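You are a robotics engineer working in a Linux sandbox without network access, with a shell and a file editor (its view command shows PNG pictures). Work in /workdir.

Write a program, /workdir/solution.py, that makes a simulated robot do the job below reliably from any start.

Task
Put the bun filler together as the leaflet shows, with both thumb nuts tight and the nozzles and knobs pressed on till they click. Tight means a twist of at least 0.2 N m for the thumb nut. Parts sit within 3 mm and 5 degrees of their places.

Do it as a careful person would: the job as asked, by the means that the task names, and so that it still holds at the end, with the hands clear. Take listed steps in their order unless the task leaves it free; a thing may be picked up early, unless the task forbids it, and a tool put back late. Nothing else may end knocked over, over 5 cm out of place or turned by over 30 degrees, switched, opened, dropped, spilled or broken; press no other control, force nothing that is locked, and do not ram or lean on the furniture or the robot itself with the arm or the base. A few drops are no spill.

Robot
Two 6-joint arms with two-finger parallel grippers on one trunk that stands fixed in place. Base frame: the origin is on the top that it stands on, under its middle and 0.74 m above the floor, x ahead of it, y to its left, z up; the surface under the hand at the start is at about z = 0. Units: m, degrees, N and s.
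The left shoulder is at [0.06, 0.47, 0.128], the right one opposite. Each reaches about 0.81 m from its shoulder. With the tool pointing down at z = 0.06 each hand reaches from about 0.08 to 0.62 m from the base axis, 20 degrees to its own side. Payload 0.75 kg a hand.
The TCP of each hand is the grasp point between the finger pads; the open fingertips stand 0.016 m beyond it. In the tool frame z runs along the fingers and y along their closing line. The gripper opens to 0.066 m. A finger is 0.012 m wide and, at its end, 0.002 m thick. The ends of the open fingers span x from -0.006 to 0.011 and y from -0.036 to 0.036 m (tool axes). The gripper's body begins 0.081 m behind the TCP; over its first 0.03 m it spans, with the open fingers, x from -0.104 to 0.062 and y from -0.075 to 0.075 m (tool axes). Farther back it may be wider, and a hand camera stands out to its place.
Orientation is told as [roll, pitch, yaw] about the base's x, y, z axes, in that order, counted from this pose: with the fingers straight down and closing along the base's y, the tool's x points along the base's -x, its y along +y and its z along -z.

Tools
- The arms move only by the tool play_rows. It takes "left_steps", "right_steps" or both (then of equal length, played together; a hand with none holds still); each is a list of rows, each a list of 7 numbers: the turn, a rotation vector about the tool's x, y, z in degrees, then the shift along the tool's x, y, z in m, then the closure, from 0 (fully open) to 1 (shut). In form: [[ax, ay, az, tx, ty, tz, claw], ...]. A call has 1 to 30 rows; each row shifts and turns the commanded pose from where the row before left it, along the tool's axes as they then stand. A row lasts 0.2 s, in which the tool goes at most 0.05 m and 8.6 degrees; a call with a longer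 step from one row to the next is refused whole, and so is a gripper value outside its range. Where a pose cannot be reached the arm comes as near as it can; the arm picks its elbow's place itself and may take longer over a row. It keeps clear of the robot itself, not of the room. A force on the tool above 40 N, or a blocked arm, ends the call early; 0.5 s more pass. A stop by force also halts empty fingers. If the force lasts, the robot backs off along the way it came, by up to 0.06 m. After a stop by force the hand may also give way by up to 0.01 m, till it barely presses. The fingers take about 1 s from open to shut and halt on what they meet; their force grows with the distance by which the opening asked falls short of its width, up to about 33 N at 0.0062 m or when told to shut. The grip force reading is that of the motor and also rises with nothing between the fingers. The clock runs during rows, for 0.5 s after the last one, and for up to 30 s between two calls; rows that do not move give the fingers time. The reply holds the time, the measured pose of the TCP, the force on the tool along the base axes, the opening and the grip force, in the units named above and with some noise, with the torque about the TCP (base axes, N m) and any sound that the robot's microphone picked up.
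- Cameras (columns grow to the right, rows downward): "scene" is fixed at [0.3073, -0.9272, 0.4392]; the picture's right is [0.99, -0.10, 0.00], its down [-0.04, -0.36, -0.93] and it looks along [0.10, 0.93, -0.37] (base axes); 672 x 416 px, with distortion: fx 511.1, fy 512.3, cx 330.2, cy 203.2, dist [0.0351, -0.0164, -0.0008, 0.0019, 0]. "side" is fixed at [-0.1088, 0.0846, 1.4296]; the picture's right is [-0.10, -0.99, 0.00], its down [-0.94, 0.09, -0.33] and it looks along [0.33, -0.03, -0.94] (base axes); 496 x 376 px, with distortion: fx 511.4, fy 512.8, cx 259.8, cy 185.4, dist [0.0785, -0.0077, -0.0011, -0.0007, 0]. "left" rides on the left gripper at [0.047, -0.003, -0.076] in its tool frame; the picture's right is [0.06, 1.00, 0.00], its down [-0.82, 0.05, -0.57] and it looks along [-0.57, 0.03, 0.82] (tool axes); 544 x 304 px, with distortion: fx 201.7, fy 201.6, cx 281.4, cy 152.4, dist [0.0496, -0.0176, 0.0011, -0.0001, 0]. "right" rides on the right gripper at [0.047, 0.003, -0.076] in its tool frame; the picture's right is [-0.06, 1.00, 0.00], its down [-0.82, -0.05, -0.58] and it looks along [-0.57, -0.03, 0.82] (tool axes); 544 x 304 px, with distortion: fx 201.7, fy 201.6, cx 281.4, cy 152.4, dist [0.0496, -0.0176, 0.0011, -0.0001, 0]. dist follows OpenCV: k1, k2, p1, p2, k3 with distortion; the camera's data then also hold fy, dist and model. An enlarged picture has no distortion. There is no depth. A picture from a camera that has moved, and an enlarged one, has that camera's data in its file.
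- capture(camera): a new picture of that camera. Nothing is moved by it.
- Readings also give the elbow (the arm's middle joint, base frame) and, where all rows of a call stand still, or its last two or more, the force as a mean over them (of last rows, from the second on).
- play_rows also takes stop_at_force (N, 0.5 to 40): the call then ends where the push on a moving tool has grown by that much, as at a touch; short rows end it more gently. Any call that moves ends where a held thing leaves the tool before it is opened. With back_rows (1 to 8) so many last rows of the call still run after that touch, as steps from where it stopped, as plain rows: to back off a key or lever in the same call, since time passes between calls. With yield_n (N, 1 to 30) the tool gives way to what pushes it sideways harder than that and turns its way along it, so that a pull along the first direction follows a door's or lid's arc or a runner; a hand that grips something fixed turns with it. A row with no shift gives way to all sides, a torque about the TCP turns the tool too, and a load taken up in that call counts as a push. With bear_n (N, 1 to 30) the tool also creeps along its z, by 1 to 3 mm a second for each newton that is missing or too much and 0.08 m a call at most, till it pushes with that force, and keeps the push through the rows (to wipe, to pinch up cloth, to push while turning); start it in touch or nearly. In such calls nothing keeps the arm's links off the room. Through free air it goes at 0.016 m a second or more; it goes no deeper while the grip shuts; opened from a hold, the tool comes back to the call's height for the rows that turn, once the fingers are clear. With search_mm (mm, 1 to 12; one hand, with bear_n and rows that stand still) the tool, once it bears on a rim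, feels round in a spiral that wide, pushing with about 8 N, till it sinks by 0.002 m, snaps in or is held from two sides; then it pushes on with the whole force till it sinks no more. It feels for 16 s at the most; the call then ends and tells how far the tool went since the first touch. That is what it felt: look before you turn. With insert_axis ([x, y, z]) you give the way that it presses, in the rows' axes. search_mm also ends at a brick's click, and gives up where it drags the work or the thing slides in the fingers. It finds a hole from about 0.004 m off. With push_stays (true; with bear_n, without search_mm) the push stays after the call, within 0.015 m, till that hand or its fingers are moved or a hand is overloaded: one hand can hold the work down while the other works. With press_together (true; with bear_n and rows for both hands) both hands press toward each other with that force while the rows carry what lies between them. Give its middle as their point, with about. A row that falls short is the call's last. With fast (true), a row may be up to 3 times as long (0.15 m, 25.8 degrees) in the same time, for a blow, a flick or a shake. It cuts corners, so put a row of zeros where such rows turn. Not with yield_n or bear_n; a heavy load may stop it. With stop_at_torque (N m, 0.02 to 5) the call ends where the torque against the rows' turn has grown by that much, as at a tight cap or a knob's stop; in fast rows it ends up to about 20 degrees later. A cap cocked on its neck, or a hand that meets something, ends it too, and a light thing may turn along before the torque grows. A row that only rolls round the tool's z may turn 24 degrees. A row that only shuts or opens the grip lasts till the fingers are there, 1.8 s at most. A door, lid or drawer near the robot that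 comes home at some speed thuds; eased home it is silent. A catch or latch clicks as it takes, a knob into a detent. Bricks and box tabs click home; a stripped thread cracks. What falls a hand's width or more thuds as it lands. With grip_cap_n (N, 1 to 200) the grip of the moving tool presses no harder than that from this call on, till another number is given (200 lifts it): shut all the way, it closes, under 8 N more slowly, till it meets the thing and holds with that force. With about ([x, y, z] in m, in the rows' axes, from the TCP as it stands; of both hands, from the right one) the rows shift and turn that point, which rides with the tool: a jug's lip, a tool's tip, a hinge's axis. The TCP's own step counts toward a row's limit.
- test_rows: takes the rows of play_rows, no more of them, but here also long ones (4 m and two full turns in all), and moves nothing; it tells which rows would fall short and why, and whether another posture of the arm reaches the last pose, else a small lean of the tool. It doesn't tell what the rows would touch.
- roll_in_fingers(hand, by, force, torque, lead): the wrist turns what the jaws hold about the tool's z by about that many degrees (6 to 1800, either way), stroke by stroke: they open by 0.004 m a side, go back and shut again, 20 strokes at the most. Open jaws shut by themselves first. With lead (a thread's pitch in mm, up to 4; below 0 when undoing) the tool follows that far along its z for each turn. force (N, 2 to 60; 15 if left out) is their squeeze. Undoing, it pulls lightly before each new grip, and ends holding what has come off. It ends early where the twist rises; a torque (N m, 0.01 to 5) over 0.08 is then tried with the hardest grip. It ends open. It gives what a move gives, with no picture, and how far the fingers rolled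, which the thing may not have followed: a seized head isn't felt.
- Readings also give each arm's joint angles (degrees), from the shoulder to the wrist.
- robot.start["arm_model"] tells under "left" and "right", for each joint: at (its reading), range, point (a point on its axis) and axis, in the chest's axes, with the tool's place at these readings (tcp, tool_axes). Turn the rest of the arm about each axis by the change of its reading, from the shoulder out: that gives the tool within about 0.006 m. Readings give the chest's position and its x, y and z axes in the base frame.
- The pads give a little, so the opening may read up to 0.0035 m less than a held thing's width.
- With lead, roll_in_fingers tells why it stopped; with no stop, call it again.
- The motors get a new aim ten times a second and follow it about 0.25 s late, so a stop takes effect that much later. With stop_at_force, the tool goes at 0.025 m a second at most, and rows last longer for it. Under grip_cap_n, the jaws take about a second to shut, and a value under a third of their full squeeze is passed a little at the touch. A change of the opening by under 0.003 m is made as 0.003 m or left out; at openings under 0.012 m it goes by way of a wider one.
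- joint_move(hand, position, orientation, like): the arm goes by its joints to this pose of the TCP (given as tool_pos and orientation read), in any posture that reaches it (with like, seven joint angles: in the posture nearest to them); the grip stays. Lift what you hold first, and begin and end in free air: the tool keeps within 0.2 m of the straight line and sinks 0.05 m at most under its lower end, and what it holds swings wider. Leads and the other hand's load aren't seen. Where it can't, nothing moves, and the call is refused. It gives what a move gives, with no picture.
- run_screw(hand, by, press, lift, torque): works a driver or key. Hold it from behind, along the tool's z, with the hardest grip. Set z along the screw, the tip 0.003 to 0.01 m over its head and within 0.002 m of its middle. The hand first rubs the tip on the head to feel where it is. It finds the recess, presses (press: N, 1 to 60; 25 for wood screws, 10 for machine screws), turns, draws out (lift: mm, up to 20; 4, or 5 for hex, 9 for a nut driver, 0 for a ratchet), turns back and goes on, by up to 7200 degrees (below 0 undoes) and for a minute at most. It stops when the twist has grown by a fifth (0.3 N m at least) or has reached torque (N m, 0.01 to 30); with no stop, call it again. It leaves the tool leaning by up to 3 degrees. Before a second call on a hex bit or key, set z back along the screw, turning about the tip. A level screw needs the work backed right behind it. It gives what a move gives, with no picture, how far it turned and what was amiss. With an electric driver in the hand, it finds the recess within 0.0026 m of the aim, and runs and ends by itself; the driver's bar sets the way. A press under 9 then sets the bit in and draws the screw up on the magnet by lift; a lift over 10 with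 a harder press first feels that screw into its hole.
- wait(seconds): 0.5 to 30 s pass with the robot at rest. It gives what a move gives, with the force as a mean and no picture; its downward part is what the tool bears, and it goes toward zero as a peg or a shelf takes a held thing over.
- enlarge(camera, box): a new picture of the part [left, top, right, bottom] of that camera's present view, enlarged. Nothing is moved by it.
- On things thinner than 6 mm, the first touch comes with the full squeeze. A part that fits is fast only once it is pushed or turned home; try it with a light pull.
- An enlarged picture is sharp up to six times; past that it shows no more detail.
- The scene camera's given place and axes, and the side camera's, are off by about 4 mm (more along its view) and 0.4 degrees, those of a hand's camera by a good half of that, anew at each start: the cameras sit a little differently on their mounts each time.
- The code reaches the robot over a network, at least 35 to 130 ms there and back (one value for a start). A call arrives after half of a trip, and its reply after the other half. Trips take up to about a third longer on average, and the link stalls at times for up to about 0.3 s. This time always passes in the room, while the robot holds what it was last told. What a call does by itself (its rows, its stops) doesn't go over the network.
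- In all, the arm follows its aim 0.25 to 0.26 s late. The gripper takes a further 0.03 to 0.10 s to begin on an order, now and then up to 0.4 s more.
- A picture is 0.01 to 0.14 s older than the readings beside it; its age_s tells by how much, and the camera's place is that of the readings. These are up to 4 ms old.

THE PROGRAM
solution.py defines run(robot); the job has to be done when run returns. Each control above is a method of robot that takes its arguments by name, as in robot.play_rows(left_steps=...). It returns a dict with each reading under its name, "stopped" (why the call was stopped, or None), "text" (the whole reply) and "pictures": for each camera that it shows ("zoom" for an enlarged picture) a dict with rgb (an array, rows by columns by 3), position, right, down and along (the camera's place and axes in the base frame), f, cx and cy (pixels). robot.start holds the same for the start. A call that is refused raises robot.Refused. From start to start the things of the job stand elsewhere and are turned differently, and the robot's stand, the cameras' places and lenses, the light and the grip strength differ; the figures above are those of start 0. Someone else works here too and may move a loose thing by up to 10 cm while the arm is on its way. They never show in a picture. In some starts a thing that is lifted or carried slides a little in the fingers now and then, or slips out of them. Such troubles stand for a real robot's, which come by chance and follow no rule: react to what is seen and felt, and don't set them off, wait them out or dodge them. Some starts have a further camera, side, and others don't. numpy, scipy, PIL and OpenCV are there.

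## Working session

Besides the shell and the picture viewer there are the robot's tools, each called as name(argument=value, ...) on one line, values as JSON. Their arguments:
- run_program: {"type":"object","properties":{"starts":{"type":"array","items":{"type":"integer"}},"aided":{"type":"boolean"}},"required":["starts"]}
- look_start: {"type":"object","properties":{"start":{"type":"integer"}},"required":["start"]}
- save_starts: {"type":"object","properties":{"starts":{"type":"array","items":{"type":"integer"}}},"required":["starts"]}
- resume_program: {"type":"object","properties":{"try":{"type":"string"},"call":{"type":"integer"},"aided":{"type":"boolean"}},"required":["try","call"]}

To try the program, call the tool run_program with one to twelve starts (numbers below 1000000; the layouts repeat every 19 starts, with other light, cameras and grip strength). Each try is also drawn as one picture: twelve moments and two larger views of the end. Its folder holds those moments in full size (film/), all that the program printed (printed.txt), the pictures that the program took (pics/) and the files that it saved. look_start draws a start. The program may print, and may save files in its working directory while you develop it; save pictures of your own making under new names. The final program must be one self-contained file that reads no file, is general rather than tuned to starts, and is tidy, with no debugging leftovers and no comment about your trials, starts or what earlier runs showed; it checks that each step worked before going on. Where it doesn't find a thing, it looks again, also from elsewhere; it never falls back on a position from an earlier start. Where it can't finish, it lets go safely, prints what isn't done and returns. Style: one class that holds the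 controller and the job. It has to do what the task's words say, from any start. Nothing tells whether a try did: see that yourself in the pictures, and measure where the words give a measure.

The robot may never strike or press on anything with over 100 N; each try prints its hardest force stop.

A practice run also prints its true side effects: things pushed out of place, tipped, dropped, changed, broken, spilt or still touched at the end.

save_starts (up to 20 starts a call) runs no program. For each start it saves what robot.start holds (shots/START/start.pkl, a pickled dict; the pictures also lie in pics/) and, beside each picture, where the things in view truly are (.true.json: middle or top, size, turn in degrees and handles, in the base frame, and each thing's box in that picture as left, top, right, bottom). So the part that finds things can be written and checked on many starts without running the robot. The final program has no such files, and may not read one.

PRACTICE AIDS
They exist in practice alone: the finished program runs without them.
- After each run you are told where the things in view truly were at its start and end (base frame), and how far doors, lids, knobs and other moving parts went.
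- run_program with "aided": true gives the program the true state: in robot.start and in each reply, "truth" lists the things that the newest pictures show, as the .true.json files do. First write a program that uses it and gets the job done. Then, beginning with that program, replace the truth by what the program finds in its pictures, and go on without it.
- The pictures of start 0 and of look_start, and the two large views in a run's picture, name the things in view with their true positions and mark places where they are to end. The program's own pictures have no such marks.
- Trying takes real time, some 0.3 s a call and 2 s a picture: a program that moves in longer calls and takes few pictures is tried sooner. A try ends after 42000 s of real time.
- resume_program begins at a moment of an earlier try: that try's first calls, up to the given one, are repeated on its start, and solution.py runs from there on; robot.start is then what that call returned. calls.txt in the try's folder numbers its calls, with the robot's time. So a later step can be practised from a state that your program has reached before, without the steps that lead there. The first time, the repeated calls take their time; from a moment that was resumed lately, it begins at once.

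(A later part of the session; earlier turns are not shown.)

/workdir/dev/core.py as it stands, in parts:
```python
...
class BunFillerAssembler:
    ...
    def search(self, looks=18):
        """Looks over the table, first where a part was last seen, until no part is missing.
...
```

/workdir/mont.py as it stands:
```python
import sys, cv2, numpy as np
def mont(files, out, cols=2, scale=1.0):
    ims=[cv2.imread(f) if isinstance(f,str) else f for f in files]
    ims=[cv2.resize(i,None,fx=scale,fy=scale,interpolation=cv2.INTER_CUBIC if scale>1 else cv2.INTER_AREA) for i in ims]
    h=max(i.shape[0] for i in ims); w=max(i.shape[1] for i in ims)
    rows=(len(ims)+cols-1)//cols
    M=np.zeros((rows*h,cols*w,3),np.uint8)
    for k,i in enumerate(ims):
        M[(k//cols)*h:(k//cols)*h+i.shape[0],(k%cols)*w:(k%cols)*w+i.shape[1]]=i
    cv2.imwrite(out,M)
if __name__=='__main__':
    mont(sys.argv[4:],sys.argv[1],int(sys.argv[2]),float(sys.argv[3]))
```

```bash
cd /workdir && ls runs/060_start772/dbg | awk -F_ '$1>=1123 && $1<=1170' | tr '\n' ' '; d=runs/060_start772/dbg; python mont.py /tmp/a.png 2 1.0 $d/1126_measure_hold_fit.jpg $d/1163_placement_fit.jpg; python -c "
from PIL import Image; print(Image.open('/tmp/a.png').size)"; ./tx 060 772 1148 1162 right | cut -c1-250
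```

```text
1123_measure_hold_fit.jpg 1123_measure_hold_seek.jpg 1126_measure_filler_seek.jpg 1126_measure_hold_fit.jpg 1126_measure_hold_seek.jpg 1126_measure_seat_fit.jpg 1163_measure_filler_seek.jpg 1163_placement_fit.jpg 1163_placement_seek.jpg 1169_id.jpg 1170_id.jpg 1170_wide.jpg (1088, 307)

--- 1148 right: 3 [0.4508,-0.0173,0.1362] [5.0,5.7,3.9] [-0.3,0.36,-0.01] 0.0126 29.9 [50.1,33.9,0.0,60.9,-2.9,60.8,7.6]
--- 1149 right: 13 [0.4511,-0.0169,0.1361] [0.5,1.2,11.4] [-0.26,0.21,0.02] 0.0126 30.4 [50.1,34.2,0.0,60.6,-3.1,61.1,7.6]
--- 1150 right: 4 [0.4508,-0.0178,0.1356] [-5.1,-6.5,10.9] [0.27,-0.23,0.0] 0.0126 29.8 [50.0,34.5,0.0,60.0,-2.9,62.1,7.5]
--- 1151 right: 6 [0.45,-0.0187,0.1299] [0.2,-0.9,16.8] [0.06,0.11,0.0] 0.0126 30.6 [50.0,35.3,0.0,59.3,-2.8,63.3,7.5]
--- 1152 right: 2 [0.4501,-0.0184,0.1299] [1.2,1.6,12.5] [-0.09,0.19,-0.03] 0.0126 30.0 [50.0,34.8,0.0,60.3,-2.9,62.1,7.6]
--- 1153 right: 2 [0.4503,-0.0183,0.1296] [4.6,4.6,17.6] [-0.24,0.23,0.01] 0.0126 30.1 [50.0,34.8,0.0,60.4,-2.9,61.8,7.6]
--- 1154 right: 2 [0.4503,-0.0183,0.1296] [1.2,3.2,15.1] [-0.02,0.06,0.01] 0.0126 29.9 [50.0,34.8,0.0,60.4,-2.8,61.8,7.5]
--- 1155 right: 2 [0.4503,-0.0183,0.1296] [-3.1,-4.3,13.5] [0.32,-0.33,0.0] 0.0126 29.8 [50.0,35.0,0.0,60.0,-2.8,62.2,7.5]
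--- 1156 right: 2 [0.4503,-0.0184,0.1296] [-4.0,-4.6,14.8] [0.36,-0.2,0.0] 0.0126 29.8 [50.0,35.1,0.0,59.8,-2.8,62.4,7.5]
--- 1157 right: 3 [0.4513,-0.0171,0.1295] [4.5,4.1,11.5] [-0.31,0.27,0.02] 0.0126 30.2 [50.0,34.8,0.0,60.6,-2.9,61.1,7.5]
--- 1158 right: 2 [0.4514,-0.0171,0.1297] [-3.8,-4.0,-2.6] [0.08,-0.14,0.01] 0.0246 0.1 [50.0,34.8,0.0,60.6,-2.9,61.1,7.5]
--- 1159 right: 7 [0.4511,-0.017,0.1824] [-10.5,-12.4,-5.7] [0.21,-0.09,0.07] 0.0246 0.1 [50.1,34.7,0.0,50.6,-2.7,71.2,6.9]
--- 1160 right: 5 [0.4101,-0.0419,0.1913] [8.0,10.5,2.3] [-0.12,0.17,-0.05] 0.0246 0.1 [55.3,20.2,0.0,74.9,-15.3,57.3,31.2]
--- 1161 right: 1 [0.4102,-0.042,0.1917] [6.0,7.0,0.5] [-0.05,0.12,-0.02] 0.066 0.0 [55.4,20.1,0.0,75.0,-15.7,57.3,31.5]
```

View /tmp/a.png

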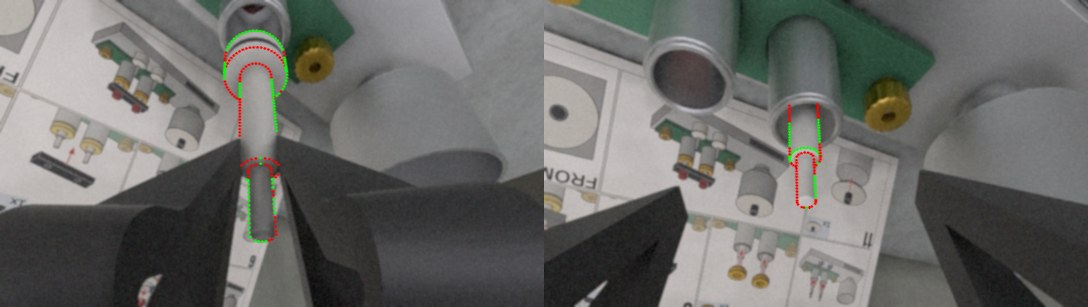

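```bash
cd /workdir && cat > /tmp/q.py <<'E'
import glob,re,collections,numpy as np
Q=collections.defaultdict(list); L=collections.defaultdict(list); H=collections.defaultdict(list)
for f in sorted(glob.glob('runs/0[456]*_start*/log.txt')):
    run=f.split('/')[1]
    if int(run[:3])<44: continue
    q=[];kind=None;lastloc=None
    for l in open(f):
        m=re.search(r'placement (fit|seek) q([\d.]+) e(\d+)',l)
        if m: q.append((float(m[2]),int(m[3])))
        m=re.search(r'PLACED ([a-z ]+) \[',l)
        if m and q: Q[m[1]].append((max(q[-2][0],q[-1][0]-.06),run)); q=[]
        if 'is not at its seat' in l: print(run,l.strip(),q[-2:]); q=[]
        m=re.search(r'PICK ([a-z ]+) (left|right)',l)
        if m: kind=m[1]
        m=re.search(r'locate seek q([\d.]+)',l)
        if m: lastloc=float(m[1]); L[kind].append(lastloc)
        if 'is not where it was' in l and int(run[:3]) in (52,54,60): print('   ',run,l.strip(),lastloc)
for k,v in Q.items(): print(k,len(v),np.percentile([x[0] for x in v],[0,5,25,50]).round(2),sorted(v)[:3])
for k,v in L.items(): print('locate',k,len(v),np.sort(v)[:12])
E
python /tmp/q.py
```

```text
052_start192 [306 488s] PRINT Setback: the outlet valve is not at its seat [(0.15, 210), (0.19, 156)]
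    052_start192 [1195 1570s] PRINT Setback: the nozzle is not where it was 0.16
    052_start200 [659 946s] PRINT Setback: the thumb nut is not where it was 0.01
    052_start203 [148 283s] PRINT Setback: the inlet valve is not where it was 0.02
    052_start204 [188 349s] PRINT Setback: the outlet valve is not where it was 0.01
    052_start206 [211 386s] PRINT Setback: the outlet valve is not where it was 0.01
    052_start207 [240 423s] PRINT Setback: the outlet valve is not where it was 0.01
    054_start387 [153 298s] PRINT Setback: the inlet valve is not where it was 0.02
    054_start387 [1423 2004s] PRINT Setback: the filler's base is not where it was 0.88
    054_start390 [213 394s] PRINT Setback: the outlet valve is not where it was 0.01
    054_start394 [248 441s] PRINT Setback: the outlet valve is not where it was 0.03
    054_start398 [1063 1441s] PRINT Setback: the nozzle is not where it was 0.22
    060_start761 [770 1062s] PRINT Setback: the thumb nut is not where it was 0.0
    060_start762 [124 266s] PRINT Setback: the inlet valve is not where it was 0.01
    060_start772 [152 311s] PRINT Setback: the nozzle is not where it was 0.29
060_start772 [1163 1479s] PRINT Setback: the piston is not at its seat [(0.29, 201), (0.31, 203)]
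    060_start772 [1352 1808s] PRINT Setback: the piston is not where it was 0.0
    060_start775 [286 495s] PRINT Setback: the barrel is not where it was 0.0
    060_start775 [1069 1556s] PRINT Setback: the nozzle is not where it was 0.01
nozzle 101 [0.45 0.48 0.51 0.54] [(0.45, '052_start190'), (0.46, '044_start40'), (0.46, '052_start192')]
lid 53 [0.53 0.58 0.63 0.68] [(0.53, '054_start390'), (0.56, '051_start37'), (0.58, '051_start37')]
inlet valve 117 [0.42 0.49 0.57 0.6 ] [(0.42, '052_start190'), (0.44, '054_start391'), (0.44, '054_start394')]
outlet valve 117 [0.38 0.47 0.55 0.6 ] [(0.38, '052_start190'), (0.41, '054_start394'), (0.45, '052_start192')]
barrel 109 [0.31 0.37 0.46 0.57] [(0.31, '051_start26'), (0.31, '052_start190'), (0.36, '060_start767')]
clamp plate 54 [0.38 0.42 0.61 0.66] [(0.38, '047_start33'), (0.39, '054_start386'), (0.39, '054_start394')]
thumb nut 252 [0.44 0.54 0.61 0.65] [(0.44, '054_start394'), (0.47, '060_start772'), (0.47, '060_start772')]
piston 109 [0.39 0.48 0.56 0.61] [(0.39, '045_start31'), (0.42, '059_start572'), (0.44, '052_start202')]
rod guide 110 [0.51 0.56 0.63 0.67] [(0.51, '052_start192'), (0.52, '052_start190'), (0.53, '052_start192')]
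push bar 51 [0.6  0.67 0.72 0.75] [(0.6, '051_start26'), (0.64, '054_start394'), (0.66, '051_start37')]
knob 153 [0.5  0.6  0.66 0.69] [(0.5, '054_start394'), (0.54, '052_start190'), (0.56, '052_start192')]
locate nozzle 499 [0.01 0.16 0.22 0.29 0.39 0.4  0.4  0.4  0.41 0.41 0.42 0.43]
locate lid 114 [0.73 0.73 0.77 0.78 0.78 0.78 0.78 0.79 0.79 0.79 0.79 0.79]
locate inlet valve 340 [0.01 0.01 0.02 0.02 0.02 0.04 0.34 0.42 0.43 0.45 0.46 0.46]
locate outlet valve 311 [0.01 0.01 0.01 0.01 0.01 0.01 0.01 0.03 0.43 0.45 0.45 0.46]
locate barrel 351 [0.   0.01 0.02 0.06 0.37 0.4  0.42 0.42 0.42 0.42 0.43 0.43]
locate clamp plate 196 [0.38 0.39 0.4  0.44 0.44 0.47 0.48 0.53 0.53 0.54 0.55 0.55]
locate thumb nut 539 [0.   0.01 0.31 0.37 0.38 0.44 0.45 0.45 0.45 0.46 0.46 0.47]
locate piston 253 [0.   0.33 0.39 0.39 0.4  0.44 0.47 0.48 0.49 0.49 0.51 0.52]
locate rod guide 224 [0.53 0.55 0.55 0.56 0.56 0.56 0.57 0.57 0.57 0.58 0.58 0.58]
locate push bar 186 [0.55 0.58 0.61 0.63 0.63 0.64 0.65 0.65 0.66 0.66 0.66 0.67]
locate knob 254 [0.48 0.5  0.51 0.52 0.53 0.58 0.58 0.58 0.58 0.59 0.59 0.59]
```

```bash
cd /workdir && for s in 760 777 764 766 763; do echo "== $s"; ./sm 060 $s | grep -B1 -A2 '!!' | cut -c1-520; done
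```

```text
== 760
1519s 14 knob: <right 20/20 5.8 h20> *snap* press(28,True) =[-0.4 -0.3 -0.2 0.4 0.1 0.]  
1551s 15 knob: <right 10/10 4.1 h10> press(28,False) =[0.1 0.1 1.8 -0.6 0.1 0.]   press(24,False) =[0.1 -0. 2. -0.2 -0.5 0.]   press(28,False) =[0.1 -0. 2.6 -0.3 -0.4 -0.]   press(31,False) =[-0. 0. 2. 0.1 -0.4 0.]   !!Setback: the knob is not home
1658s 15 knob: <right 15/15 7.6 h15> *snap* press(28,True) =[-0.1 0.5 0.3 -0.5 0.4 0.]  
1690s 16 nozzle: <1s> stuck5.7] *snap* press(28,True) =[-0.4 0.2 0.3 0.7 -0.6 0.]  
== 777
1277s 13 push: <0s> <right 10/10 2.8 h10> stuck24.1] press(6,False) =[-0.2 -0. 1.8 2.1 -0.3 0.]  
1350s 14 knob: <right 10/10 4.3 h10> press(28,False) =[0.7 0.6 -0.3 0.2 0.8 0.]   press(24,False) =[-0. -0.7 2.9 0.1 0. -0.]   press(28,False) =[0.2 -0.8 2.5 0.2 0. 0.]   press(31,False) =[-0.5 -0.8 0.6 0.4 0.2 0.]   !!Setback: the knob is not home
1460s 14 knob: <right 15/15 6.2 h15> *snap* press(28,True) =[-0.1 0.1 -0.9 0.6 0. 0.]  
1493s 15 knob: <right 5/5 3.1 h5> *snap* press(28,True) =[-0.1 0.4 0.4 -0.4 0.4 -0.]  
== 764
640s 7 thumb: <1s> =[0.3 0.4 7.9 -0.4 -0.8 0.]   strokesleft48tilt-3,-0/e87 screwed(True,57) =[0.5 0.5 0.5 -0.5 -0.6 0.]  
960s 8 thumb: <right 20/20 4.2 h20> =[0.6 0.6 7.6 -0.5 0.2 0.]   strokesleft120tilt-5,-3/e49 STOP[the arm was blocked (hand on something o] !!Setback: the left hand cannot turn freely
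1013s 8 thumb: =[1.2 0.6 7.6 -0.6 -0.3 -0.]   strokesleft72tilt-3,6/e55 screwed(True,43) =[0.1 0.3 2.4 -0.1 -0. 0.]   strokesleft72tilt-3,6/e55 screwed(True,6) =[-0. -0.3 1.4 -0.2 1. 0.]  
1308s 9 piston: <0s> press(16,False) =[-0.2 0.6 -0.5 0.9 0.2 -0.]  
== 766
1291s 12 rod: <right 20/20 5.5 h20> press(16,False) =[0.1 0.3 -1.6 -0.1 0.6 0.]  
1329s 13 push: <left 25/25 6.1 h25> stuck24.6] stuck22.9] stuck17.5] !!Setback: the push bar has shifted too far in the fingers
1393s 13 push: <right 30/30 7.4 h30> stuck20.3] stuck21.6] !!Setback: the push bar has shifted too far in the fingers
1446s 13 push: <right 30/30 8.3 h30> stuck21.4] stuck24.1] press(6,False) =[-0. 0.1 0.8 -0.8 -0.2 0.3]  
1498s 14 knob: <0s> *snap* press(28,True) =[-0.3 0.3 -0.5 0.4 -0.5 -0.]  
== 763
1199s 10 piston: <right 20/20 5.1 h20> press(16,False) =[-0.8 0.4 -2.3 0.8 1. -0.]  
1256s 11 rod: <right 15/15 4.3 h15> stuck5.7] stuck5.3] stuck4.] !!Setback: the rod guide has shifted too far in the fingers
1326s 11 rod: <right 10/10 4.8 h10> stuck6.2] stuck5.1] stuck5.7] stuck5.1] stuck5.7] stuck5.7] stuck6.1] press(16,False) =[-0.4 -1.8 4.2 -1.5 -0.4 0.]   press(24,False) =[0.2 0.1 -2.1 0.6 -0.7 -0.]  
1474s 12 rod: <right 5/5 3.2 h5> press(16,False) =[-0. -0.1 -0.1 -0.4 -0.2 0.]  
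```

```bash
cd /workdir && ./lg 060 760 | awk '/STEP 15/{c++} /STEP 16/{c=0} c>=1' | grep -v -E "measure_hold|locate|settle True" | cut -c1-330; echo; ./lg 060 777 | awk '/STEP 14/{c++} /STEP 15/{c=0} c>=1' | grep -v -E "measure_hold|locate|settle True"| cut -c1-330
```

```text
[1156 1551s] STEP 15 knob
[1156 1551s] PLAN knob [233. -259. 1.] right 10/10 cost 4.1 h10 to seat 0s
[1156 1551s] PICK knob right [233. -259. 1.] cost 4.09 slant 0.00 lean 10.00
[1165 1563s] hold [3. 0.1 12.9] axis [-10.1 0.1] w 20.10
[1165 1563s] checkpoint pre15
[1168 1567s] hold [3.1 0.2 13.] axis [-10.4 -0.2] w 20.10
[1168 1567s] measure_filler seek q0.48 e1317 [0.4 1.8 1.2 1. 0. 0.2]
[1168 1567s] measure_seat fit q0.74 e46 [-0.2 0.1 0. -0.1 -0.1 -0.]
[1170 1570s] SINK True [-0.3 -0.2 4.6] F [9.4, 10.4, 2.9]
[1180 1580s] PRESS 28 False 6:-0.2,-0.5,1.5/12 9:-0.3,-0.6,1.6/14 12:-0.2,-0.6,1.5/20 14:-0.7,-1.2,1.2/16 17:-1.9,-1.9,0.3/16 20:-2.0,-1.7,-3.2/18 22:-1.7,-2.8,-6.2/19 25:-2.0,-3.0,-6.2/24 28:-2.2,-2.9,-6.2/24 0:-1.0,-0.2,-6.3/10
[1186 1586s] measure_filler seek q0.47 e1392 [-0.1 0.7 -0.1 0.4 -0.1 0.]
[1186 1586s] placement fit q0.66 e271 [0.3 -0.1 2.1 -0.6 0.1 0.]
[1186 1586s] placement seek q0.67 e271 [0.5 -0.2 -1.7 -0.6 0. 0.]
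[1186 1586s] PLACED knob [0.1 0.1 1.8 -0.6 0.1 0.] clicked False 
[1190 1591s] measure_filler seek q0.46 e1677 [0.6 2.1 1.6 0.8 -0.1 -0.1]
[1190 1591s] measure_seat fit q0.00 e56 [-0. 0. 0. -0. -0. 0.]
[1200 1602s] PRESS 24 False 6:-1.2,-0.3,1.2/10 9:-1.6,-0.5,0.4/14 12:-2.2,-1.0,0.4/12 15:-2.3,-1.3,0.2/14 18:-2.6,-1.5,0.2/18 21:-2.3,-2.1,0.4/25 24:-2.8,-2.6,0.4/24 0:-1.4,-0.2,0.4/11
[1205 1607s] measure_filler seek q0.48 e1286 [0.4 0.7 0.5 0.4 0.1 -0.1]
[1205 1607s] placement fit q0.64 e274 [0. 0.1 1.8 -0.2 -0.5 0.]
[1205 1607s] placement seek q0.65 e274 [0. 0.1 -2.1 -0.2 -0.6 -0.]
[1205 1607s] PLACED knob [0.1 -0. 2. -0.2 -0.5 0.] clicked False 
[1209 1612s] measure_filler seek q0.45 e1697 [-0.2 1.9 1.7 0.8 -0. 0.1]
[1209 1612s] measure_seat fit q0.00 e56 [-0. -0. -0. 0. -0. 0.]
[1222 1626s] PRESS 28 False 6:0.7,-1.2,1.2/10 9:-0.3,-1.5,0.3/15 12:-0.4,-1.6,0.3/15 14:-1.0,-1.7,0.5/18 17:-1.0,-1.7,0.4/24 20:-1.4,-2.1,0.5/18 22:-1.4,-2.3,0.4/20 25:-2.0,-2.5,0.3/22 28:-1.9,-2.5,0.2/23 0:0.5,-0.1,1.0/14
[1227 1631s] measure_filler seek q0.49 e1460 [-0.9 1.8 0.5 0.7 0.2 0.1]
[1227 1631s] placement fit q0.67 e274 [0.3 -0.2 3. -0.3 -0.4 -0.]
[1227 1631s] placement seek q0.68 e274 [0.4 -0.3 -0.8 -0.3 -0.5 -0.]
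[1227 1631s] PLACED knob [0.1 -0. 2.6 -0.3 -0.4 -0.] clicked False 
[1231 1634s] measure_filler seek q0.46 e1675 [0.4 1.7 1.1 0.7 -0.1 0.]
[1231 1634s] measure_seat fit q0.00 e56 [-0. 0. 0. -0. -0. -0.]
[1244 1649s] PRESS 31 False 6:-1.0,-0.4,1.1/8 9:-1.3,-0.7,1.0/12 12:-2.0,-1.1,0.9/12 14:-2.6,-1.4,1.0/14 17:-2.4,-1.4,1.0/16 20:-1.3,-0.9,0.8/28 23:-1.6,-1.3,0.8/23 25:-1.9,-1.8,0.8/27 28:-2.3,-1.9,0.6/27 31:-2.4,-2.3,0.6/26 0:-0.2,0.4,1.2/13
[1249 1655s] measure_filler seek q0.51 e1023 [-0.2 1.8 0.3 0.2 0.1 0.2]
[1249 1655s] placement fit q0.69 e270 [-0.1 -0.4 2.3 0.1 -0.4 0.]
[1249 1655s] placement seek q0.69 e270 [-0. -0.5 -1.5 0.1 -0.5 0.]
[1249 1655s] PLACED knob [-0. 0. 2. 0.1 -0.4 0.] clicked False 
[1249 1655s] PRINT Setback: the knob is not home
[1251 1658s] STEP 15 knob
[1251 1658s] PLAN knob [424. -82. 144.] right 15/15 cost 7.6 h15 to seat 1s
[1251 1658s] PICK knob right [424. -82. 144.] cost 7.63 slant 0.00 lean 15.00
[1260 1670s] hold [2.9 0.2 14.2] axis [-15.3 0.2] w 19.70
[1260 1670s] checkpoint pre15
[1263 1672s] hold [2.8 0.2 14.5] axis [-15.6 -0.1] w 19.70
[1263 1672s] measure_filler seek q0.44 e1588 [0.4 1.5 0.5 0.8 -0.2 -0.2]
[1263 1672s] measure_seat fit q0.66 e44 [-0. 0.2 0. -0.3 -0. 0.]
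[1265 1676s] SINK True [0.6 -0.3 3.4] F [10.9, 9.7, 3.0]
[1272 1683s] TEXT ['heard: snap'] ['heard']
[1273 1684s] PRESS 28 True 6:-0.5,-0.8,1.7/11 9:-0.5,-0.8,1.6/17 12:-0.5,-0.8,1.6/14 14:-0.8,-1.3,1.6/15 17:-0.8,-1.4,1.2/23 20:-1.1,-1.8,-0.1/22 22:-0.9,-2.0,-2.2/21 0:-0.0,-0.5,-2.4/8
[1279 1690s] measure_filler seek q0.42 e1562 [0.2 0.5 0.4 0.6 -0.1 -0.]
[1279 1690s] placement fit q0.67 e274 [0.9 0.5 1.2 -0.5 0.4 0.]
[1279 1690s] placement seek q0.68 e272 [1.1 0.5 -2.5 -0.4 0.4 -0.]
[1279 1690s] PLACED knob [-0.1 0.5 0.3 -0.5 0.4 0.] clicked True 
[1279 1690s] checkpoint 15

[963 1350s] STEP 14 knob
[963 1350s] PLAN knob [377. -264. -0.] right 10/10 cost 4.3 h10 to seat 0s
[963 1350s] PLAN knob [386. -349. -0.] right 10/10 cost 4.3 h10 to seat 0s
[963 1350s] PICK knob right [377. -264. -0.] cost 4.28 slant 0.00 lean 10.00
[973 1362s] hold [3.2 0.1 12.3] axis [-9.5 -0.] w 20.00
[973 1362s] checkpoint pre14
[976 1366s] hold [3.2 0.1 12.4] axis [-9.7 -0.2] w 20.00
[976 1366s] measure_filler seek q0.53 e799 [0.7 0.5 0.1 0.6 -0.1 0.2]
[976 1366s] measure_seat fit q0.77 e50 [0.2 -0.2 -0. 0.1 0.2 -0.]
[978 1370s] SINK True [-0.3 -0. 4.3] F [11.1, 12.1, 4.3]
[988 1380s] PRESS 28 False 6:-0.2,0.1,1.3/18 9:-0.3,-0.0,1.2/16 12:-0.4,-0.2,1.1/17 14:-0.4,-0.2,1.0/23 17:-0.6,-0.3,0.9/22 20:-1.7,-1.9,-0.6/17 22:-2.0,-2.2,-2.9/21 25:-2.3,-2.8,-5.7/22 28:-2.4,-2.9,-5.7/20 0:-0.9,-1.5,-5.4/12
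[994 1386s] measure_filler seek q0.47 e899 [0.8 -0.3 1.9 -0.2 -0.1 -0.1]
[994 1386s] placement fit q0.71 e274 [0.8 0.4 -0.1 0.2 0.8 0.]
[994 1386s] placement seek q0.71 e274 [0.8 0.4 -4.1 0.3 0.9 0.]
[994 1386s] PLACED knob [0.7 0.6 -0.3 0.2 0.8 0.] clicked False 
[998 1392s] measure_filler seek q0.55 e628 [0.8 0.6 0.4 -0.4 0.3 0.]
[998 1392s] measure_seat fit q0.02 e52 [0. -0.6 -0. 0.4 0. -0.]
[1008 1403s] PRESS 24 False 6:0.5,-0.4,1.8/16 9:0.8,-1.3,1.4/18 12:-0.1,-2.2,1.2/12 15:-0.3,-2.0,1.0/16 18:-0.4,-2.0,1.0/19 21:-1.3,-1.9,0.9/19 24:-1.7,-2.1,0.8/21 0:0.5,-0.4,1.6/13
[1013 1407s] measure_filler seek q0.50 e721 [-0.3 -0.1 0.5 -0.1 0.3 0.2]
[1013 1407s] placement fit q0.70 e272 [-0.8 -0.7 2.1 0.1 0. -0.]
[1013 1407s] placement seek q0.70 e272 [-1. -0.7 -2. 0. 0.1 -0.]
[1013 1407s] PLACED knob [-0. -0.7 2.9 0.1 0. -0.] clicked False 
[1017 1412s] measure_filler seek q0.52 e613 [-1.4 0.2 0.5 0. 0.4 -0.]
[1017 1412s] measure_seat fit q0.01 e54 [0. -0.1 0. 0.1 0. 0.]
[1030 1426s] PRESS 28 False 6:-1.7,-1.5,0.6/20 9:-1.9,-1.9,0.6/15 12:-2.0,-2.0,0.8/12 14:-2.0,-2.1,0.8/14 17:-2.0,-2.1,0.8/17 20:-1.9,-2.2,0.7/22 22:-1.9,-2.2,0.7/20 25:-1.9,-2.2,0.6/26 28:-2.7,-2.9,0.5/25 0:-0.4,-1.5,1.2/15
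[1035 1431s] measure_filler seek q0.45 e877 [-1.7 -0.5 -0.2 -0.3 0.3 -0.2]
[1035 1431s] placement fit q0.72 e271 [-0. -0.9 2.3 0.2 0. 0.]
[1035 1431s] placement seek q0.72 e273 [-0. -0.9 -1.7 0.2 0. -0.]
[1035 1431s] PLACED knob [0.2 -0.8 2.5 0.2 0. 0.] clicked False 
[1039 1437s] measure_filler seek q0.44 e1050 [-0.6 -0.6 0.6 -0.1 0.4 0.3]
[1039 1437s] measure_seat fit q0.00 e56 [0. -0. -0. 0. 0. 0.]
[1052 1452s] PRESS 31 False 6:-1.4,-1.3,1.5/9 9:-1.5,-1.4,1.5/13 12:-1.5,-1.4,1.4/17 14:-2.0,-2.3,1.0/16 17:-2.0,-2.4,1.0/20 20:-2.5,-2.8,0.9/20 23:-2.4,-2.7,0.8/30 25:-3.1,-3.4,0.8/24 28:-3.5,-3.5,0.7/26 31:-3.6,-3.3,0.8/29 0:-0.5,-0.5,1.6/10
[1057 1457s] measure_filler seek q0.46 e822 [-1.3 -1. -0.6 -0.6 -0. 0.1]
[1057 1457s] placement fit q0.67 e272 [0.5 -1.4 1.7 0.4 0.2 0.]
[1057 1457s] placement seek q0.69 e272 [0.9 -1.6 -1.9 0.6 0.2 0.]
[1057 1457s] PLACED knob [-0.5 -0.8 0.6 0.4 0.2 0.] clicked False 
[1057 1457s] PRINT Setback: the knob is not home
[1059 1460s] STEP 14 knob
[1059 1460s] PLAN knob [412. -66. 143.] right 15/15 cost 6.2 h15 to seat 0s
[1059 1460s] PICK knob right [412. -66. 143.] cost 6.20 slant 0.00 lean 15.00
[1070 1471s] hold [3.7 0.1 13.5] axis [-14.7 0.2] w 20.00
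[1070 1471s] checkpoint pre14
[1073 1472s] hold [3.7 0.1 13.7] axis [-14.8 0.2] w 20.00
[1073 1472s] measure_filler seek q0.50 e965 [0.2 -0.7 1. 0.1 0. 0.]
[1073 1472s] measure_seat fit q0.85 e40 [0. -0.1 -0. 0.1 0. 0.]
[1075 1476s] stir from [-0.4 1. 8.1] F [8.3, 10.0, 4.6]
[1076 1479s] SINK True [0.2 -0.2 0.6] F [4.0, 4.2, 7.5]
[1083 1486s] TEXT ['heard: snap'] ['heard']
[1084 1487s] PRESS 28 True 6:-0.2,-0.3,0.5/13 9:-0.5,-0.5,0.4/9 12:-0.6,-0.7,0.4/13 14:-0.6,-0.7,0.3/19 17:-0.9,-0.9,0.1/25 20:-2.0,-2.0,-0.5/18 22:-2.5,-1.9,-2.1/21 0:-0.4,-0.5,-2.1/8
[1090 1493s] measure_filler seek q0.54 e893 [0.2 -0.3 0.8 -0.1 0.2 0.1]
[1090 1493s] placement fit q0.72 e274 [-0.1 -0.6 -0.2 0.6 0. 0.]
[1090 1493s] placement seek q0.72 e276 [-0.1 -0.8 -4. 0.7 0.1 0.]
[1090 1493s] PLACED knob [-0.1 0.1 -0.9 0.6 0. 0.] clicked True 
[1090 1493s] checkpoint 14
```

```bash
cd /workdir && for r in 052 054 060; do for d in runs/${r}_start*; do s=${d##*start}; ./lg $r $s | awk '/STEP/{st=$4} /PRESS/ && (st>=14 && st<=17){n=NF; printf "%s:%s%s[%s] ", st, $4, substr($5,1,1), $(n-1)}' | sed "s/^/$r $s /"; echo; done; done | cut -c1-250
```

```text
052 190 14:28T[17:-1.0,-1.6,0.5/23] 15:28T[9:-0.8,-1.0,0.3/8] 16:28T[20:-0.5,-1.0,0.6/19] 17:28T[14:0.5,0.1,0.2/18] 
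052 191 14:28T[20:-0.2,-2.4,0.7/22] 15:28T[6:1.3,-1.1,0.2/12] 16:28T[17:-0.2,-1.2,0.4/16] 17:28T[17:-0.3,-0.5,-0.1/21] 
052 192 14:28T[12:-0.5,-1.3,1.0/13] 15:28T[9:-0.5,-1.3,1.1/15] 16:28T[14:0.3,-2.1,1.3/17] 17:28T[17:0.6,1.8,-0.6/17] 
052 193 14:28T[22:-2.8,-2.6,-2.6/20] 15:28T[12:-1.4,-0.8,-0.5/11] 16:28T[17:0.2,0.6,0.5/18] 17:28T[14:0.6,0.1,0.0/19] 
052 194 14:28T[6:0.3,-1.3,2.0/14] 15:28T[9:-0.1,0.3,-1.5/20] 16:28T[17:-0.4,0.3,-0.2/23] 17:28T[12:-0.2,0.5,0.2/18] 
052 195 14:28T[14:-1.1,-0.7,1.3/16] 15:28T[14:0.8,0.3,0.0/18] 16:28T[17:1.0,0.4,0.4/20] 17:28T[12:0.7,0.0,0.4/16] 
052 200 14:28T[12:-0.5,-1.6,0.6/12] 15:28T[14:-1.0,-0.3,1.9/18] 16:28T[17:-1.1,2.6,-0.0/17] 17:28T[12:1.0,-0.5,-0.3/13] 
052 202 14:28T[22:-3.3,-3.1,-1.2/20] 15:28T[9:-1.4,-0.8,-1.5/9] 16:28F[28:-3.5,-3.6,-3.8/26] 16:24T[24:-0.3,-0.8,1.2/27] 17:28T[17:0.4,-0.0,-0.3/21] 
052 203 14:28T[9:0.3,0.2,0.4/18] 15:28T[17:0.1,-0.6,-1.1/15] 16:28T[14:1.0,-0.6,0.3/14] 17:28T[20:0.7,0.2,-0.0/25] 
052 204 14:28T[14:-0.8,-2.1,0.5/15] 15:28T[14:-0.4,-1.0,1.3/24] 16:28T[14:-1.0,1.7,-0.5/16] 17:28T[12:0.7,-1.1,0.2/14] 
052 206 14:28T[9:-0.6,-0.2,1.4/18] 15:28T[20:-0.5,-0.4,-0.7/21] 16:28T[14:0.9,1.0,-0.3/16] 17:28T[20:-0.5,0.1,-2.3/19] 
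052 207 14:28T[6:-0.0,0.5,0.9/14] 15:28T[17:0.2,0.1,0.1/17] 16:28T[20:0.1,0.2,-1.8/23] 17:28T[12:0.9,0.1,0.1/14] 
054 380 14:28T[6:-0.1,-0.3,0.6/17] 15:28T[12:-0.4,-0.3,0.6/11] 16:28T[20:-1.1,-1.1,0.5/22] 17:28T[12:0.9,-0.3,-0.5/17] 

054 385 14:28T[12:-0.7,-0.5,0.8/12] 15:28T[9:-0.2,0.6,-0.3/14] 16:28T[17:0.8,0.2,-0.3/24] 17:28T[12:0.4,-0.2,0.3/22] 
054 386 14:28T[14:-0.7,1.0,-0.0/21] 15:28T[17:-0.9,-2.7,1.0/18] 16:28T[14:-1.2,0.7,0.6/18] 17:28T[17:-1.9,-1.9,-0.8/17] 
054 387 14:28T[20:-1.4,-1.0,-1.0/23] 15:28T[14:0.2,0.4,-0.5/10] 16:28T[12:-0.2,0.2,-0.3/14] 17:28T[14:-0.0,0.5,-0.6/18] 
054 388 14:28T[12:-0.4,-1.2,-0.2/16] 15:28T[17:0.8,0.5,0.5/18] 16:28T[12:0.6,0.4,-0.0/16] 17:28T[17:0.4,-0.5,0.2/19] 
054 389 14:28T[6:0.0,-0.1,0.9/16] 15:28T[9:-0.4,0.5,-0.4/19] 16:28T[12:0.6,0.2,-0.7/14] 17:28T[12:0.1,-0.2,0.3/15] 
054 390 14:28T[9:-0.4,-0.8,0.8/11] 15:28T[17:-1.5,-1.9,0.9/18] 16:28T[14:-1.2,2.9,-0.9/18] 17:28T[17:1.4,-1.2,1.0/19] 
054 391 14:28T[17:-1.1,-2.9,0.1/22] 15:28T[25:-1.5,-2.6,-6.6/21] 16:28T[20:0.1,-0.3,-0.6/20] 17:28T[14:0.9,0.1,0.0/18] 
054 394 14:28T[9:-0.9,-1.6,0.5/16] 15:28T[12:-1.3,-0.7,-0.8/21] 16:28T[14:-0.0,1.2,-1.3/16] 17:28T[20:0.0,-1.4,-0.7/23] 
054 395 14:28T[12:-1.6,-1.7,0.2/17] 15:28T[9:1.2,0.2,-0.4/14] 16:28T[20:-2.2,-1.3,0.3/23] 17:28T[17:1.6,0.1,-0.0/20] 
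054 398 14:28T[20:-2.6,-2.8,0.4/18] 15:28T[17:-0.7,-0.8,0.3/24] 16:28T[20:2.0,0.4,0.3/20] 17:28T[17:0.2,0.1,0.2/20] 
060 760 14:28T[17:-2.1,-2.3,-1.3/15] 15:28F[28:-2.2,-2.9,-6.2/24] 15:24F[24:-2.8,-2.6,0.4/24] 15:28F[28:-1.9,-2.5,0.2/23] 15:31F[31:-2.4,-2.3,0.6/26] 15:28T[22:-0.9,-2.0,-2.2/21] 16:28T[17:0.1,0.5,-0.2/20] 17:28T[20:-0.1,-0.0,-0.8/23] 
060 761 14:28T[12:-0.9,-1.6,0.2/11] 15:28T[14:0.5,0.1,1.4/14] 16:28T[12:0.5,-0.0,0.3/13] 17:28T[17:1.0,-0.6,0.2/19] 
060 762 14:28T[9:-0.7,-0.5,-0.1/14] 15:28T[12:-1.0,-1.8,-0.2/14] 16:28T[9:-0.3,-1.4,-0.5/11] 17:28T[14:0.3,-0.7,-1.2/18] 
060 763 14:28T[12:-1.5,-0.3,-0.5/13] 15:28T[14:-2.0,-0.7,-0.5/14] 16:28T[14:0.1,0.5,0.9/16] 17:28T[20:-0.0,0.1,-0.0/21] 
060 764 14:28T[12:-0.9,0.6,0.9/14] 15:28T[17:-0.3,0.3,1.4/19] 16:28T[20:-0.4,-0.3,-0.2/22] 17:28T[20:0.3,0.1,-1.2/19] 
060 766 14:28T[12:-1.0,1.2,-0.2/11] 15:28T[12:-0.6,0.1,-0.4/16] 16:28T[14:-0.9,1.1,-0.3/18] 17:28T[17:-1.0,-0.4,-0.6/18] 
060 767 14:28F[28:-2.3,-2.5,-5.5/20] 14:24F[24:-2.2,-2.1,0.8/22] 14:28F[28:-1.4,-1.1,1.9/35] 14:31T[31:-1.4,-1.4,1.9/34] 15:28T[9:-0.1,0.3,1.0/15] 16:28T[20:-0.4,0.4,-0.7/19] 17:28T[17:-0.1,-0.3,-0.8/19] 

060 773 14:28T[12:-0.4,-0.2,0.3/16] 15:28T[6:-0.0,-0.1,1.4/10] 16:28T[12:1.3,0.5,0.1/13] 17:28T[14:0.2,-0.0,-0.1/16] 
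060 775 14:28T[6:-0.5,-0.7,0.2/13] 15:28T[6:-0.2,-0.4,1.0/10] 16:28T[17:-0.3,-0.8,-0.3/18] 17:28T[9:0.8,0.5,1.0/14] 
060 776 14:28T[12:-0.9,-0.1,-0.1/20] 15:28T[9:0.6,0.3,2.1/11] 16:28T[12:0.3,0.0,0.8/15] 17:28T[17:-0.2,-0.3,0.3/23] 
060 777 14:28F[28:-2.4,-2.9,-5.7/20] 14:24F[24:-1.7,-2.1,0.8/21] 14:28F[28:-2.7,-2.9,0.5/25] 14:31F[31:-3.6,-3.3,0.8/29] 14:28T[22:-2.5,-1.9,-2.1/21] 15:28T[14:1.0,0.6,0.7/26] 16:28T[20:0.6,0.4,-0.8/20] 17:28T[17:0.6,-0.1,-0.5/21] 
```

```bash
cd /workdir && ./tx 060 760 1169 1181 right | cut -c1-200; ./tx 060 760 1231 1245 right | cut -c1-200;  ./tx 060 760 1264 1274 right | cut -c1-200; d=runs/060_start760/dbg; python mont.py /tmp/a.png 2 1.0 $d/1168_measure_hold_fit.jpg $d/1186_placement_fit.jpg $d/1231_measure_filler_seek.jpg $d/1279_placement_fit.jpg; ls runs/060_start760/film
```

```text
--- 1169 right: 3 [0.4232,-0.0846,0.1747] [11.0,11.7,3.1] [-0.11,0.19,0.0] 0.0201 28.1 [48.2,29.5,0.0,58.2,-3.8,83.6,0.1]
--- 1170 right: 4 [0.4231,-0.0844,0.1676] [9.4,10.4,2.9] [-0.14,0.21,0.0] 0.0201 28.6 [48.1,29.3,0.0,59.8,-3.8,82.0,0.1]
--- 1171 right: 2 [0.4231,-0.0851,0.1645] [2.2,2.9,12.4] [0.07,0.05,-0.02] 0.0201 28.0 [48.1,29.3,0.0,60.5,-3.8,81.5,0.1]
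--- 1172 right: 2 [0.423,-0.0853,0.1646] [-0.9,0.3,13.6] [0.04,-0.06,-0.02] 0.0201 27.9 [48.1,29.3,0.0,60.5,-3.8,81.6,0.1]
--- 1173 right: 2 [0.4231,-0.0853,0.1645] [4.2,4.3,19.9] [0.06,0.11,-0.01] 0.0201 28.2 [48.1,29.3,0.0,60.5,-3.8,81.5,0.1]
--- 1174 right: 2 [0.4226,-0.0858,0.1643] [-3.0,-3.0,16.4] [0.29,-0.2,0.0] 0.0201 27.8 [48.1,29.3,0.0,60.5,-3.8,81.8,0.1]
--- 1175 right: 2 [0.4216,-0.0864,0.1634] [-5.0,-6.3,15.8] [0.21,-0.2,0.05] 0.0201 28.3 [48.1,29.5,0.0,60.4,-3.8,82.2,0.1]
--- 1176 right: 2 [0.4216,-0.0861,0.1599] [-0.8,-1.2,18.3] [0.05,-0.03,0.0] 0.0201 28.2 [48.1,29.9,0.0,60.3,-3.7,82.4,0.1]
--- 1177 right: 2 [0.422,-0.087,0.1569] [-3.1,-3.8,19.1] [0.23,-0.08,0.02] 0.0197 28.4 [48.1,30.2,0.0,60.3,-3.9,82.5,0.1]
--- 1178 right: 2 [0.4217,-0.0872,0.1569] [1.2,-1.7,24.1] [0.05,0.01,-0.02] 0.0197 28.0 [48.1,30.2,0.0,60.2,-3.9,82.6,0.1]
--- 1179 right: 2 [0.4216,-0.0871,0.157] [-2.6,-5.1,23.5] [0.15,-0.15,0.04] 0.0197 27.8 [48.1,30.3,0.0,60.0,-3.9,82.9,0.1]
--- 1180 right: 3 [0.4225,-0.0846,0.1568] [7.5,7.7,10.5] [-0.24,0.13,0.0] 0.0197 27.9 [48.1,30.2,0.0,60.4,-3.7,81.7,0.1]
--- 1181 right: 2 [0.4204,-0.0824,0.1565] [5.8,6.9,7.6] [-0.21,0.13,0.03] 0.0313 0.0 [48.4,30.1,0.0,60.5,-3.5,81.6,0.2]

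--- 1232 right: 4 [0.4246,-0.0843,0.1857] [2.3,0.6,4.0] [-0.16,0.11,0.0] 0.0 22.0 [47.9,30.1,0.0,55.1,-3.5,86.3,0.1]
--- 1233 right: 4 [0.4236,-0.0835,0.1763] [10.8,10.7,4.4] [-0.13,0.19,0.0] 0.0 22.0 [48.0,29.8,0.0,57.5,-3.5,84.1,0.0]
--- 1234 right: 2 [0.4224,-0.0847,0.1758] [-1.1,-3.0,8.5] [0.07,0.03,-0.01] 0.0 21.4 [48.1,29.8,0.0,57.5,-3.6,84.6,-0.1]
--- 1235 right: 2 [0.4221,-0.0849,0.1757] [-3.8,-4.7,12.0] [0.17,-0.11,0.02] 0.0 21.7 [48.1,29.8,0.0,57.4,-3.6,84.7,-0.1]
--- 1236 right: 2 [0.4215,-0.0853,0.1756] [-7.0,-7.4,11.8] [0.18,-0.16,0.02] 0.0 21.5 [48.1,30.0,0.0,57.1,-3.5,85.2,-0.1]
--- 1237 right: 2 [0.421,-0.0856,0.1757] [-7.3,-7.6,13.8] [0.23,-0.08,0.0] 0.0 21.7 [48.1,30.1,0.0,57.0,-3.4,85.6,-0.1]
--- 1238 right: 2 [0.4212,-0.0856,0.1757] [-7.5,-8.2,16.1] [0.25,0.04,0.0] 0.0 21.7 [48.1,30.3,0.0,56.5,-3.4,86.0,-0.1]
--- 1239 right: 2 [0.4222,-0.0851,0.1755] [4.2,4.0,28.4] [-0.1,0.33,-0.03] 0.0 22.0 [48.0,30.3,0.0,56.6,-3.5,85.7,-0.1]
--- 1240 right: 2 [0.422,-0.0855,0.1755] [-5.2,-7.1,23.2] [0.22,0.02,0.02] 0.0 21.9 [48.0,30.3,0.0,56.5,-3.5,85.9,-0.1]
--- 1241 right: 2 [0.4217,-0.086,0.1755] [-4.9,-5.6,27.2] [0.24,0.07,0.03] 0.0 21.7 [48.1,30.3,0.0,56.5,-3.7,85.9,-0.1]
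--- 1242 right: 2 [0.4213,-0.0861,0.1753] [-5.5,-7.3,27.2] [0.14,-0.01,0.02] 0.0 21.4 [48.0,30.4,0.0,56.5,-3.4,86.1,-0.2]
--- 1243 right: 2 [0.4212,-0.0864,0.1753] [-9.9,-10.6,26.3] [0.31,-0.04,0.04] 0.0 21.9 [48.1,30.4,0.0,56.5,-3.6,86.2,-0.2]
--- 1244 right: 3 [0.4232,-0.0839,0.1758] [1.6,2.3,12.9] [-0.03,0.14,0.03] 0.0 21.5 [48.1,30.2,0.0,56.9,-3.6,84.9,-0.1]
--- 1245 right: 5 [0.423,-0.0835,0.2034] [-9.8,-10.5,-5.5] [0.2,-0.12,0.0] 0.0 22.1 [48.1,30.7,0.0,50.6,-3.5,90.3,0.1]

--- 1264 right: 3 [0.4224,-0.0862,0.1754] [11.5,10.4,3.6] [-0.15,0.19,0.01] 0.0197 27.9 [43.6,28.7,0.0,59.8,8.1,82.6,-50.3]
--- 1265 right: 4 [0.422,-0.087,0.1651] [10.9,9.7,3.0] [-0.18,0.17,0.03] 0.0197 28.0 [43.6,28.6,0.0,61.9,8.1,80.7,-50.7]
--- 1266 right: 2 [0.4218,-0.0872,0.1634] [0.2,0.6,10.6] [0.06,-0.1,-0.04] 0.0197 27.8 [43.6,28.5,0.0,62.3,8.1,80.4,-50.7]
--- 1267 right: 2 [0.4218,-0.0872,0.1633] [2.5,1.7,16.9] [-0.03,0.11,0.05] 0.0197 28.2 [43.6,28.5,0.0,62.3,8.1,80.4,-50.8]
--- 1268 right: 2 [0.4218,-0.0872,0.1633] [-2.6,-2.6,13.5] [0.13,-0.11,-0.04] 0.0197 28.3 [43.6,28.5,0.0,62.3,8.2,80.4,-50.7]
--- 1269 right: 2 [0.4216,-0.0876,0.1633] [-4.2,-3.9,14.8] [0.27,-0.06,-0.05] 0.0197 27.7 [43.6,28.7,0.0,62.0,8.1,80.9,-51.1]
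--- 1270 right: 2 [0.4216,-0.0877,0.1629] [4.0,3.8,23.2] [0.02,0.24,0.06] 0.0197 27.8 [43.6,28.7,0.0,62.1,8.1,80.8,-51.1]
--- 1271 right: 2 [0.4214,-0.088,0.1616] [3.0,2.4,21.5] [0.09,0.16,0.02] 0.0197 27.9 [43.6,28.8,0.0,62.1,8.1,81.0,-50.8]
--- 1272 right: 2 [0.4216,-0.0882,0.1596] [-2.3,-0.8,21.3] [0.26,-0.03,0.0] 0.0197 27.9 [43.6,29.0,0.0,62.1,8.0,81.0,-50.8] !heard: snap
--- 1273 right: 3 [0.4224,-0.0868,0.1593] [4.2,2.8,8.4] [-0.11,0.06,-0.01] 0.0197 28.1 [43.6,29.0,0.0,62.2,8.1,80.4,-50.9]
--- 1274 right: 2 [0.4216,-0.0879,0.1567] [0.4,-0.4,2.1] [-0.12,0.1,0.04] 0.032 0.1 [43.6,29.0,0.0,62.6,8.1,80.4,-50.9]
00_0s.png
01_63s.png
02_108s.png
03_188s.png
04_324s.png
05_452s.png
06_694s.png
07_899s.png
08_1108s.png
09_1364s.png
10_1593s.png
11_1873s.png
```

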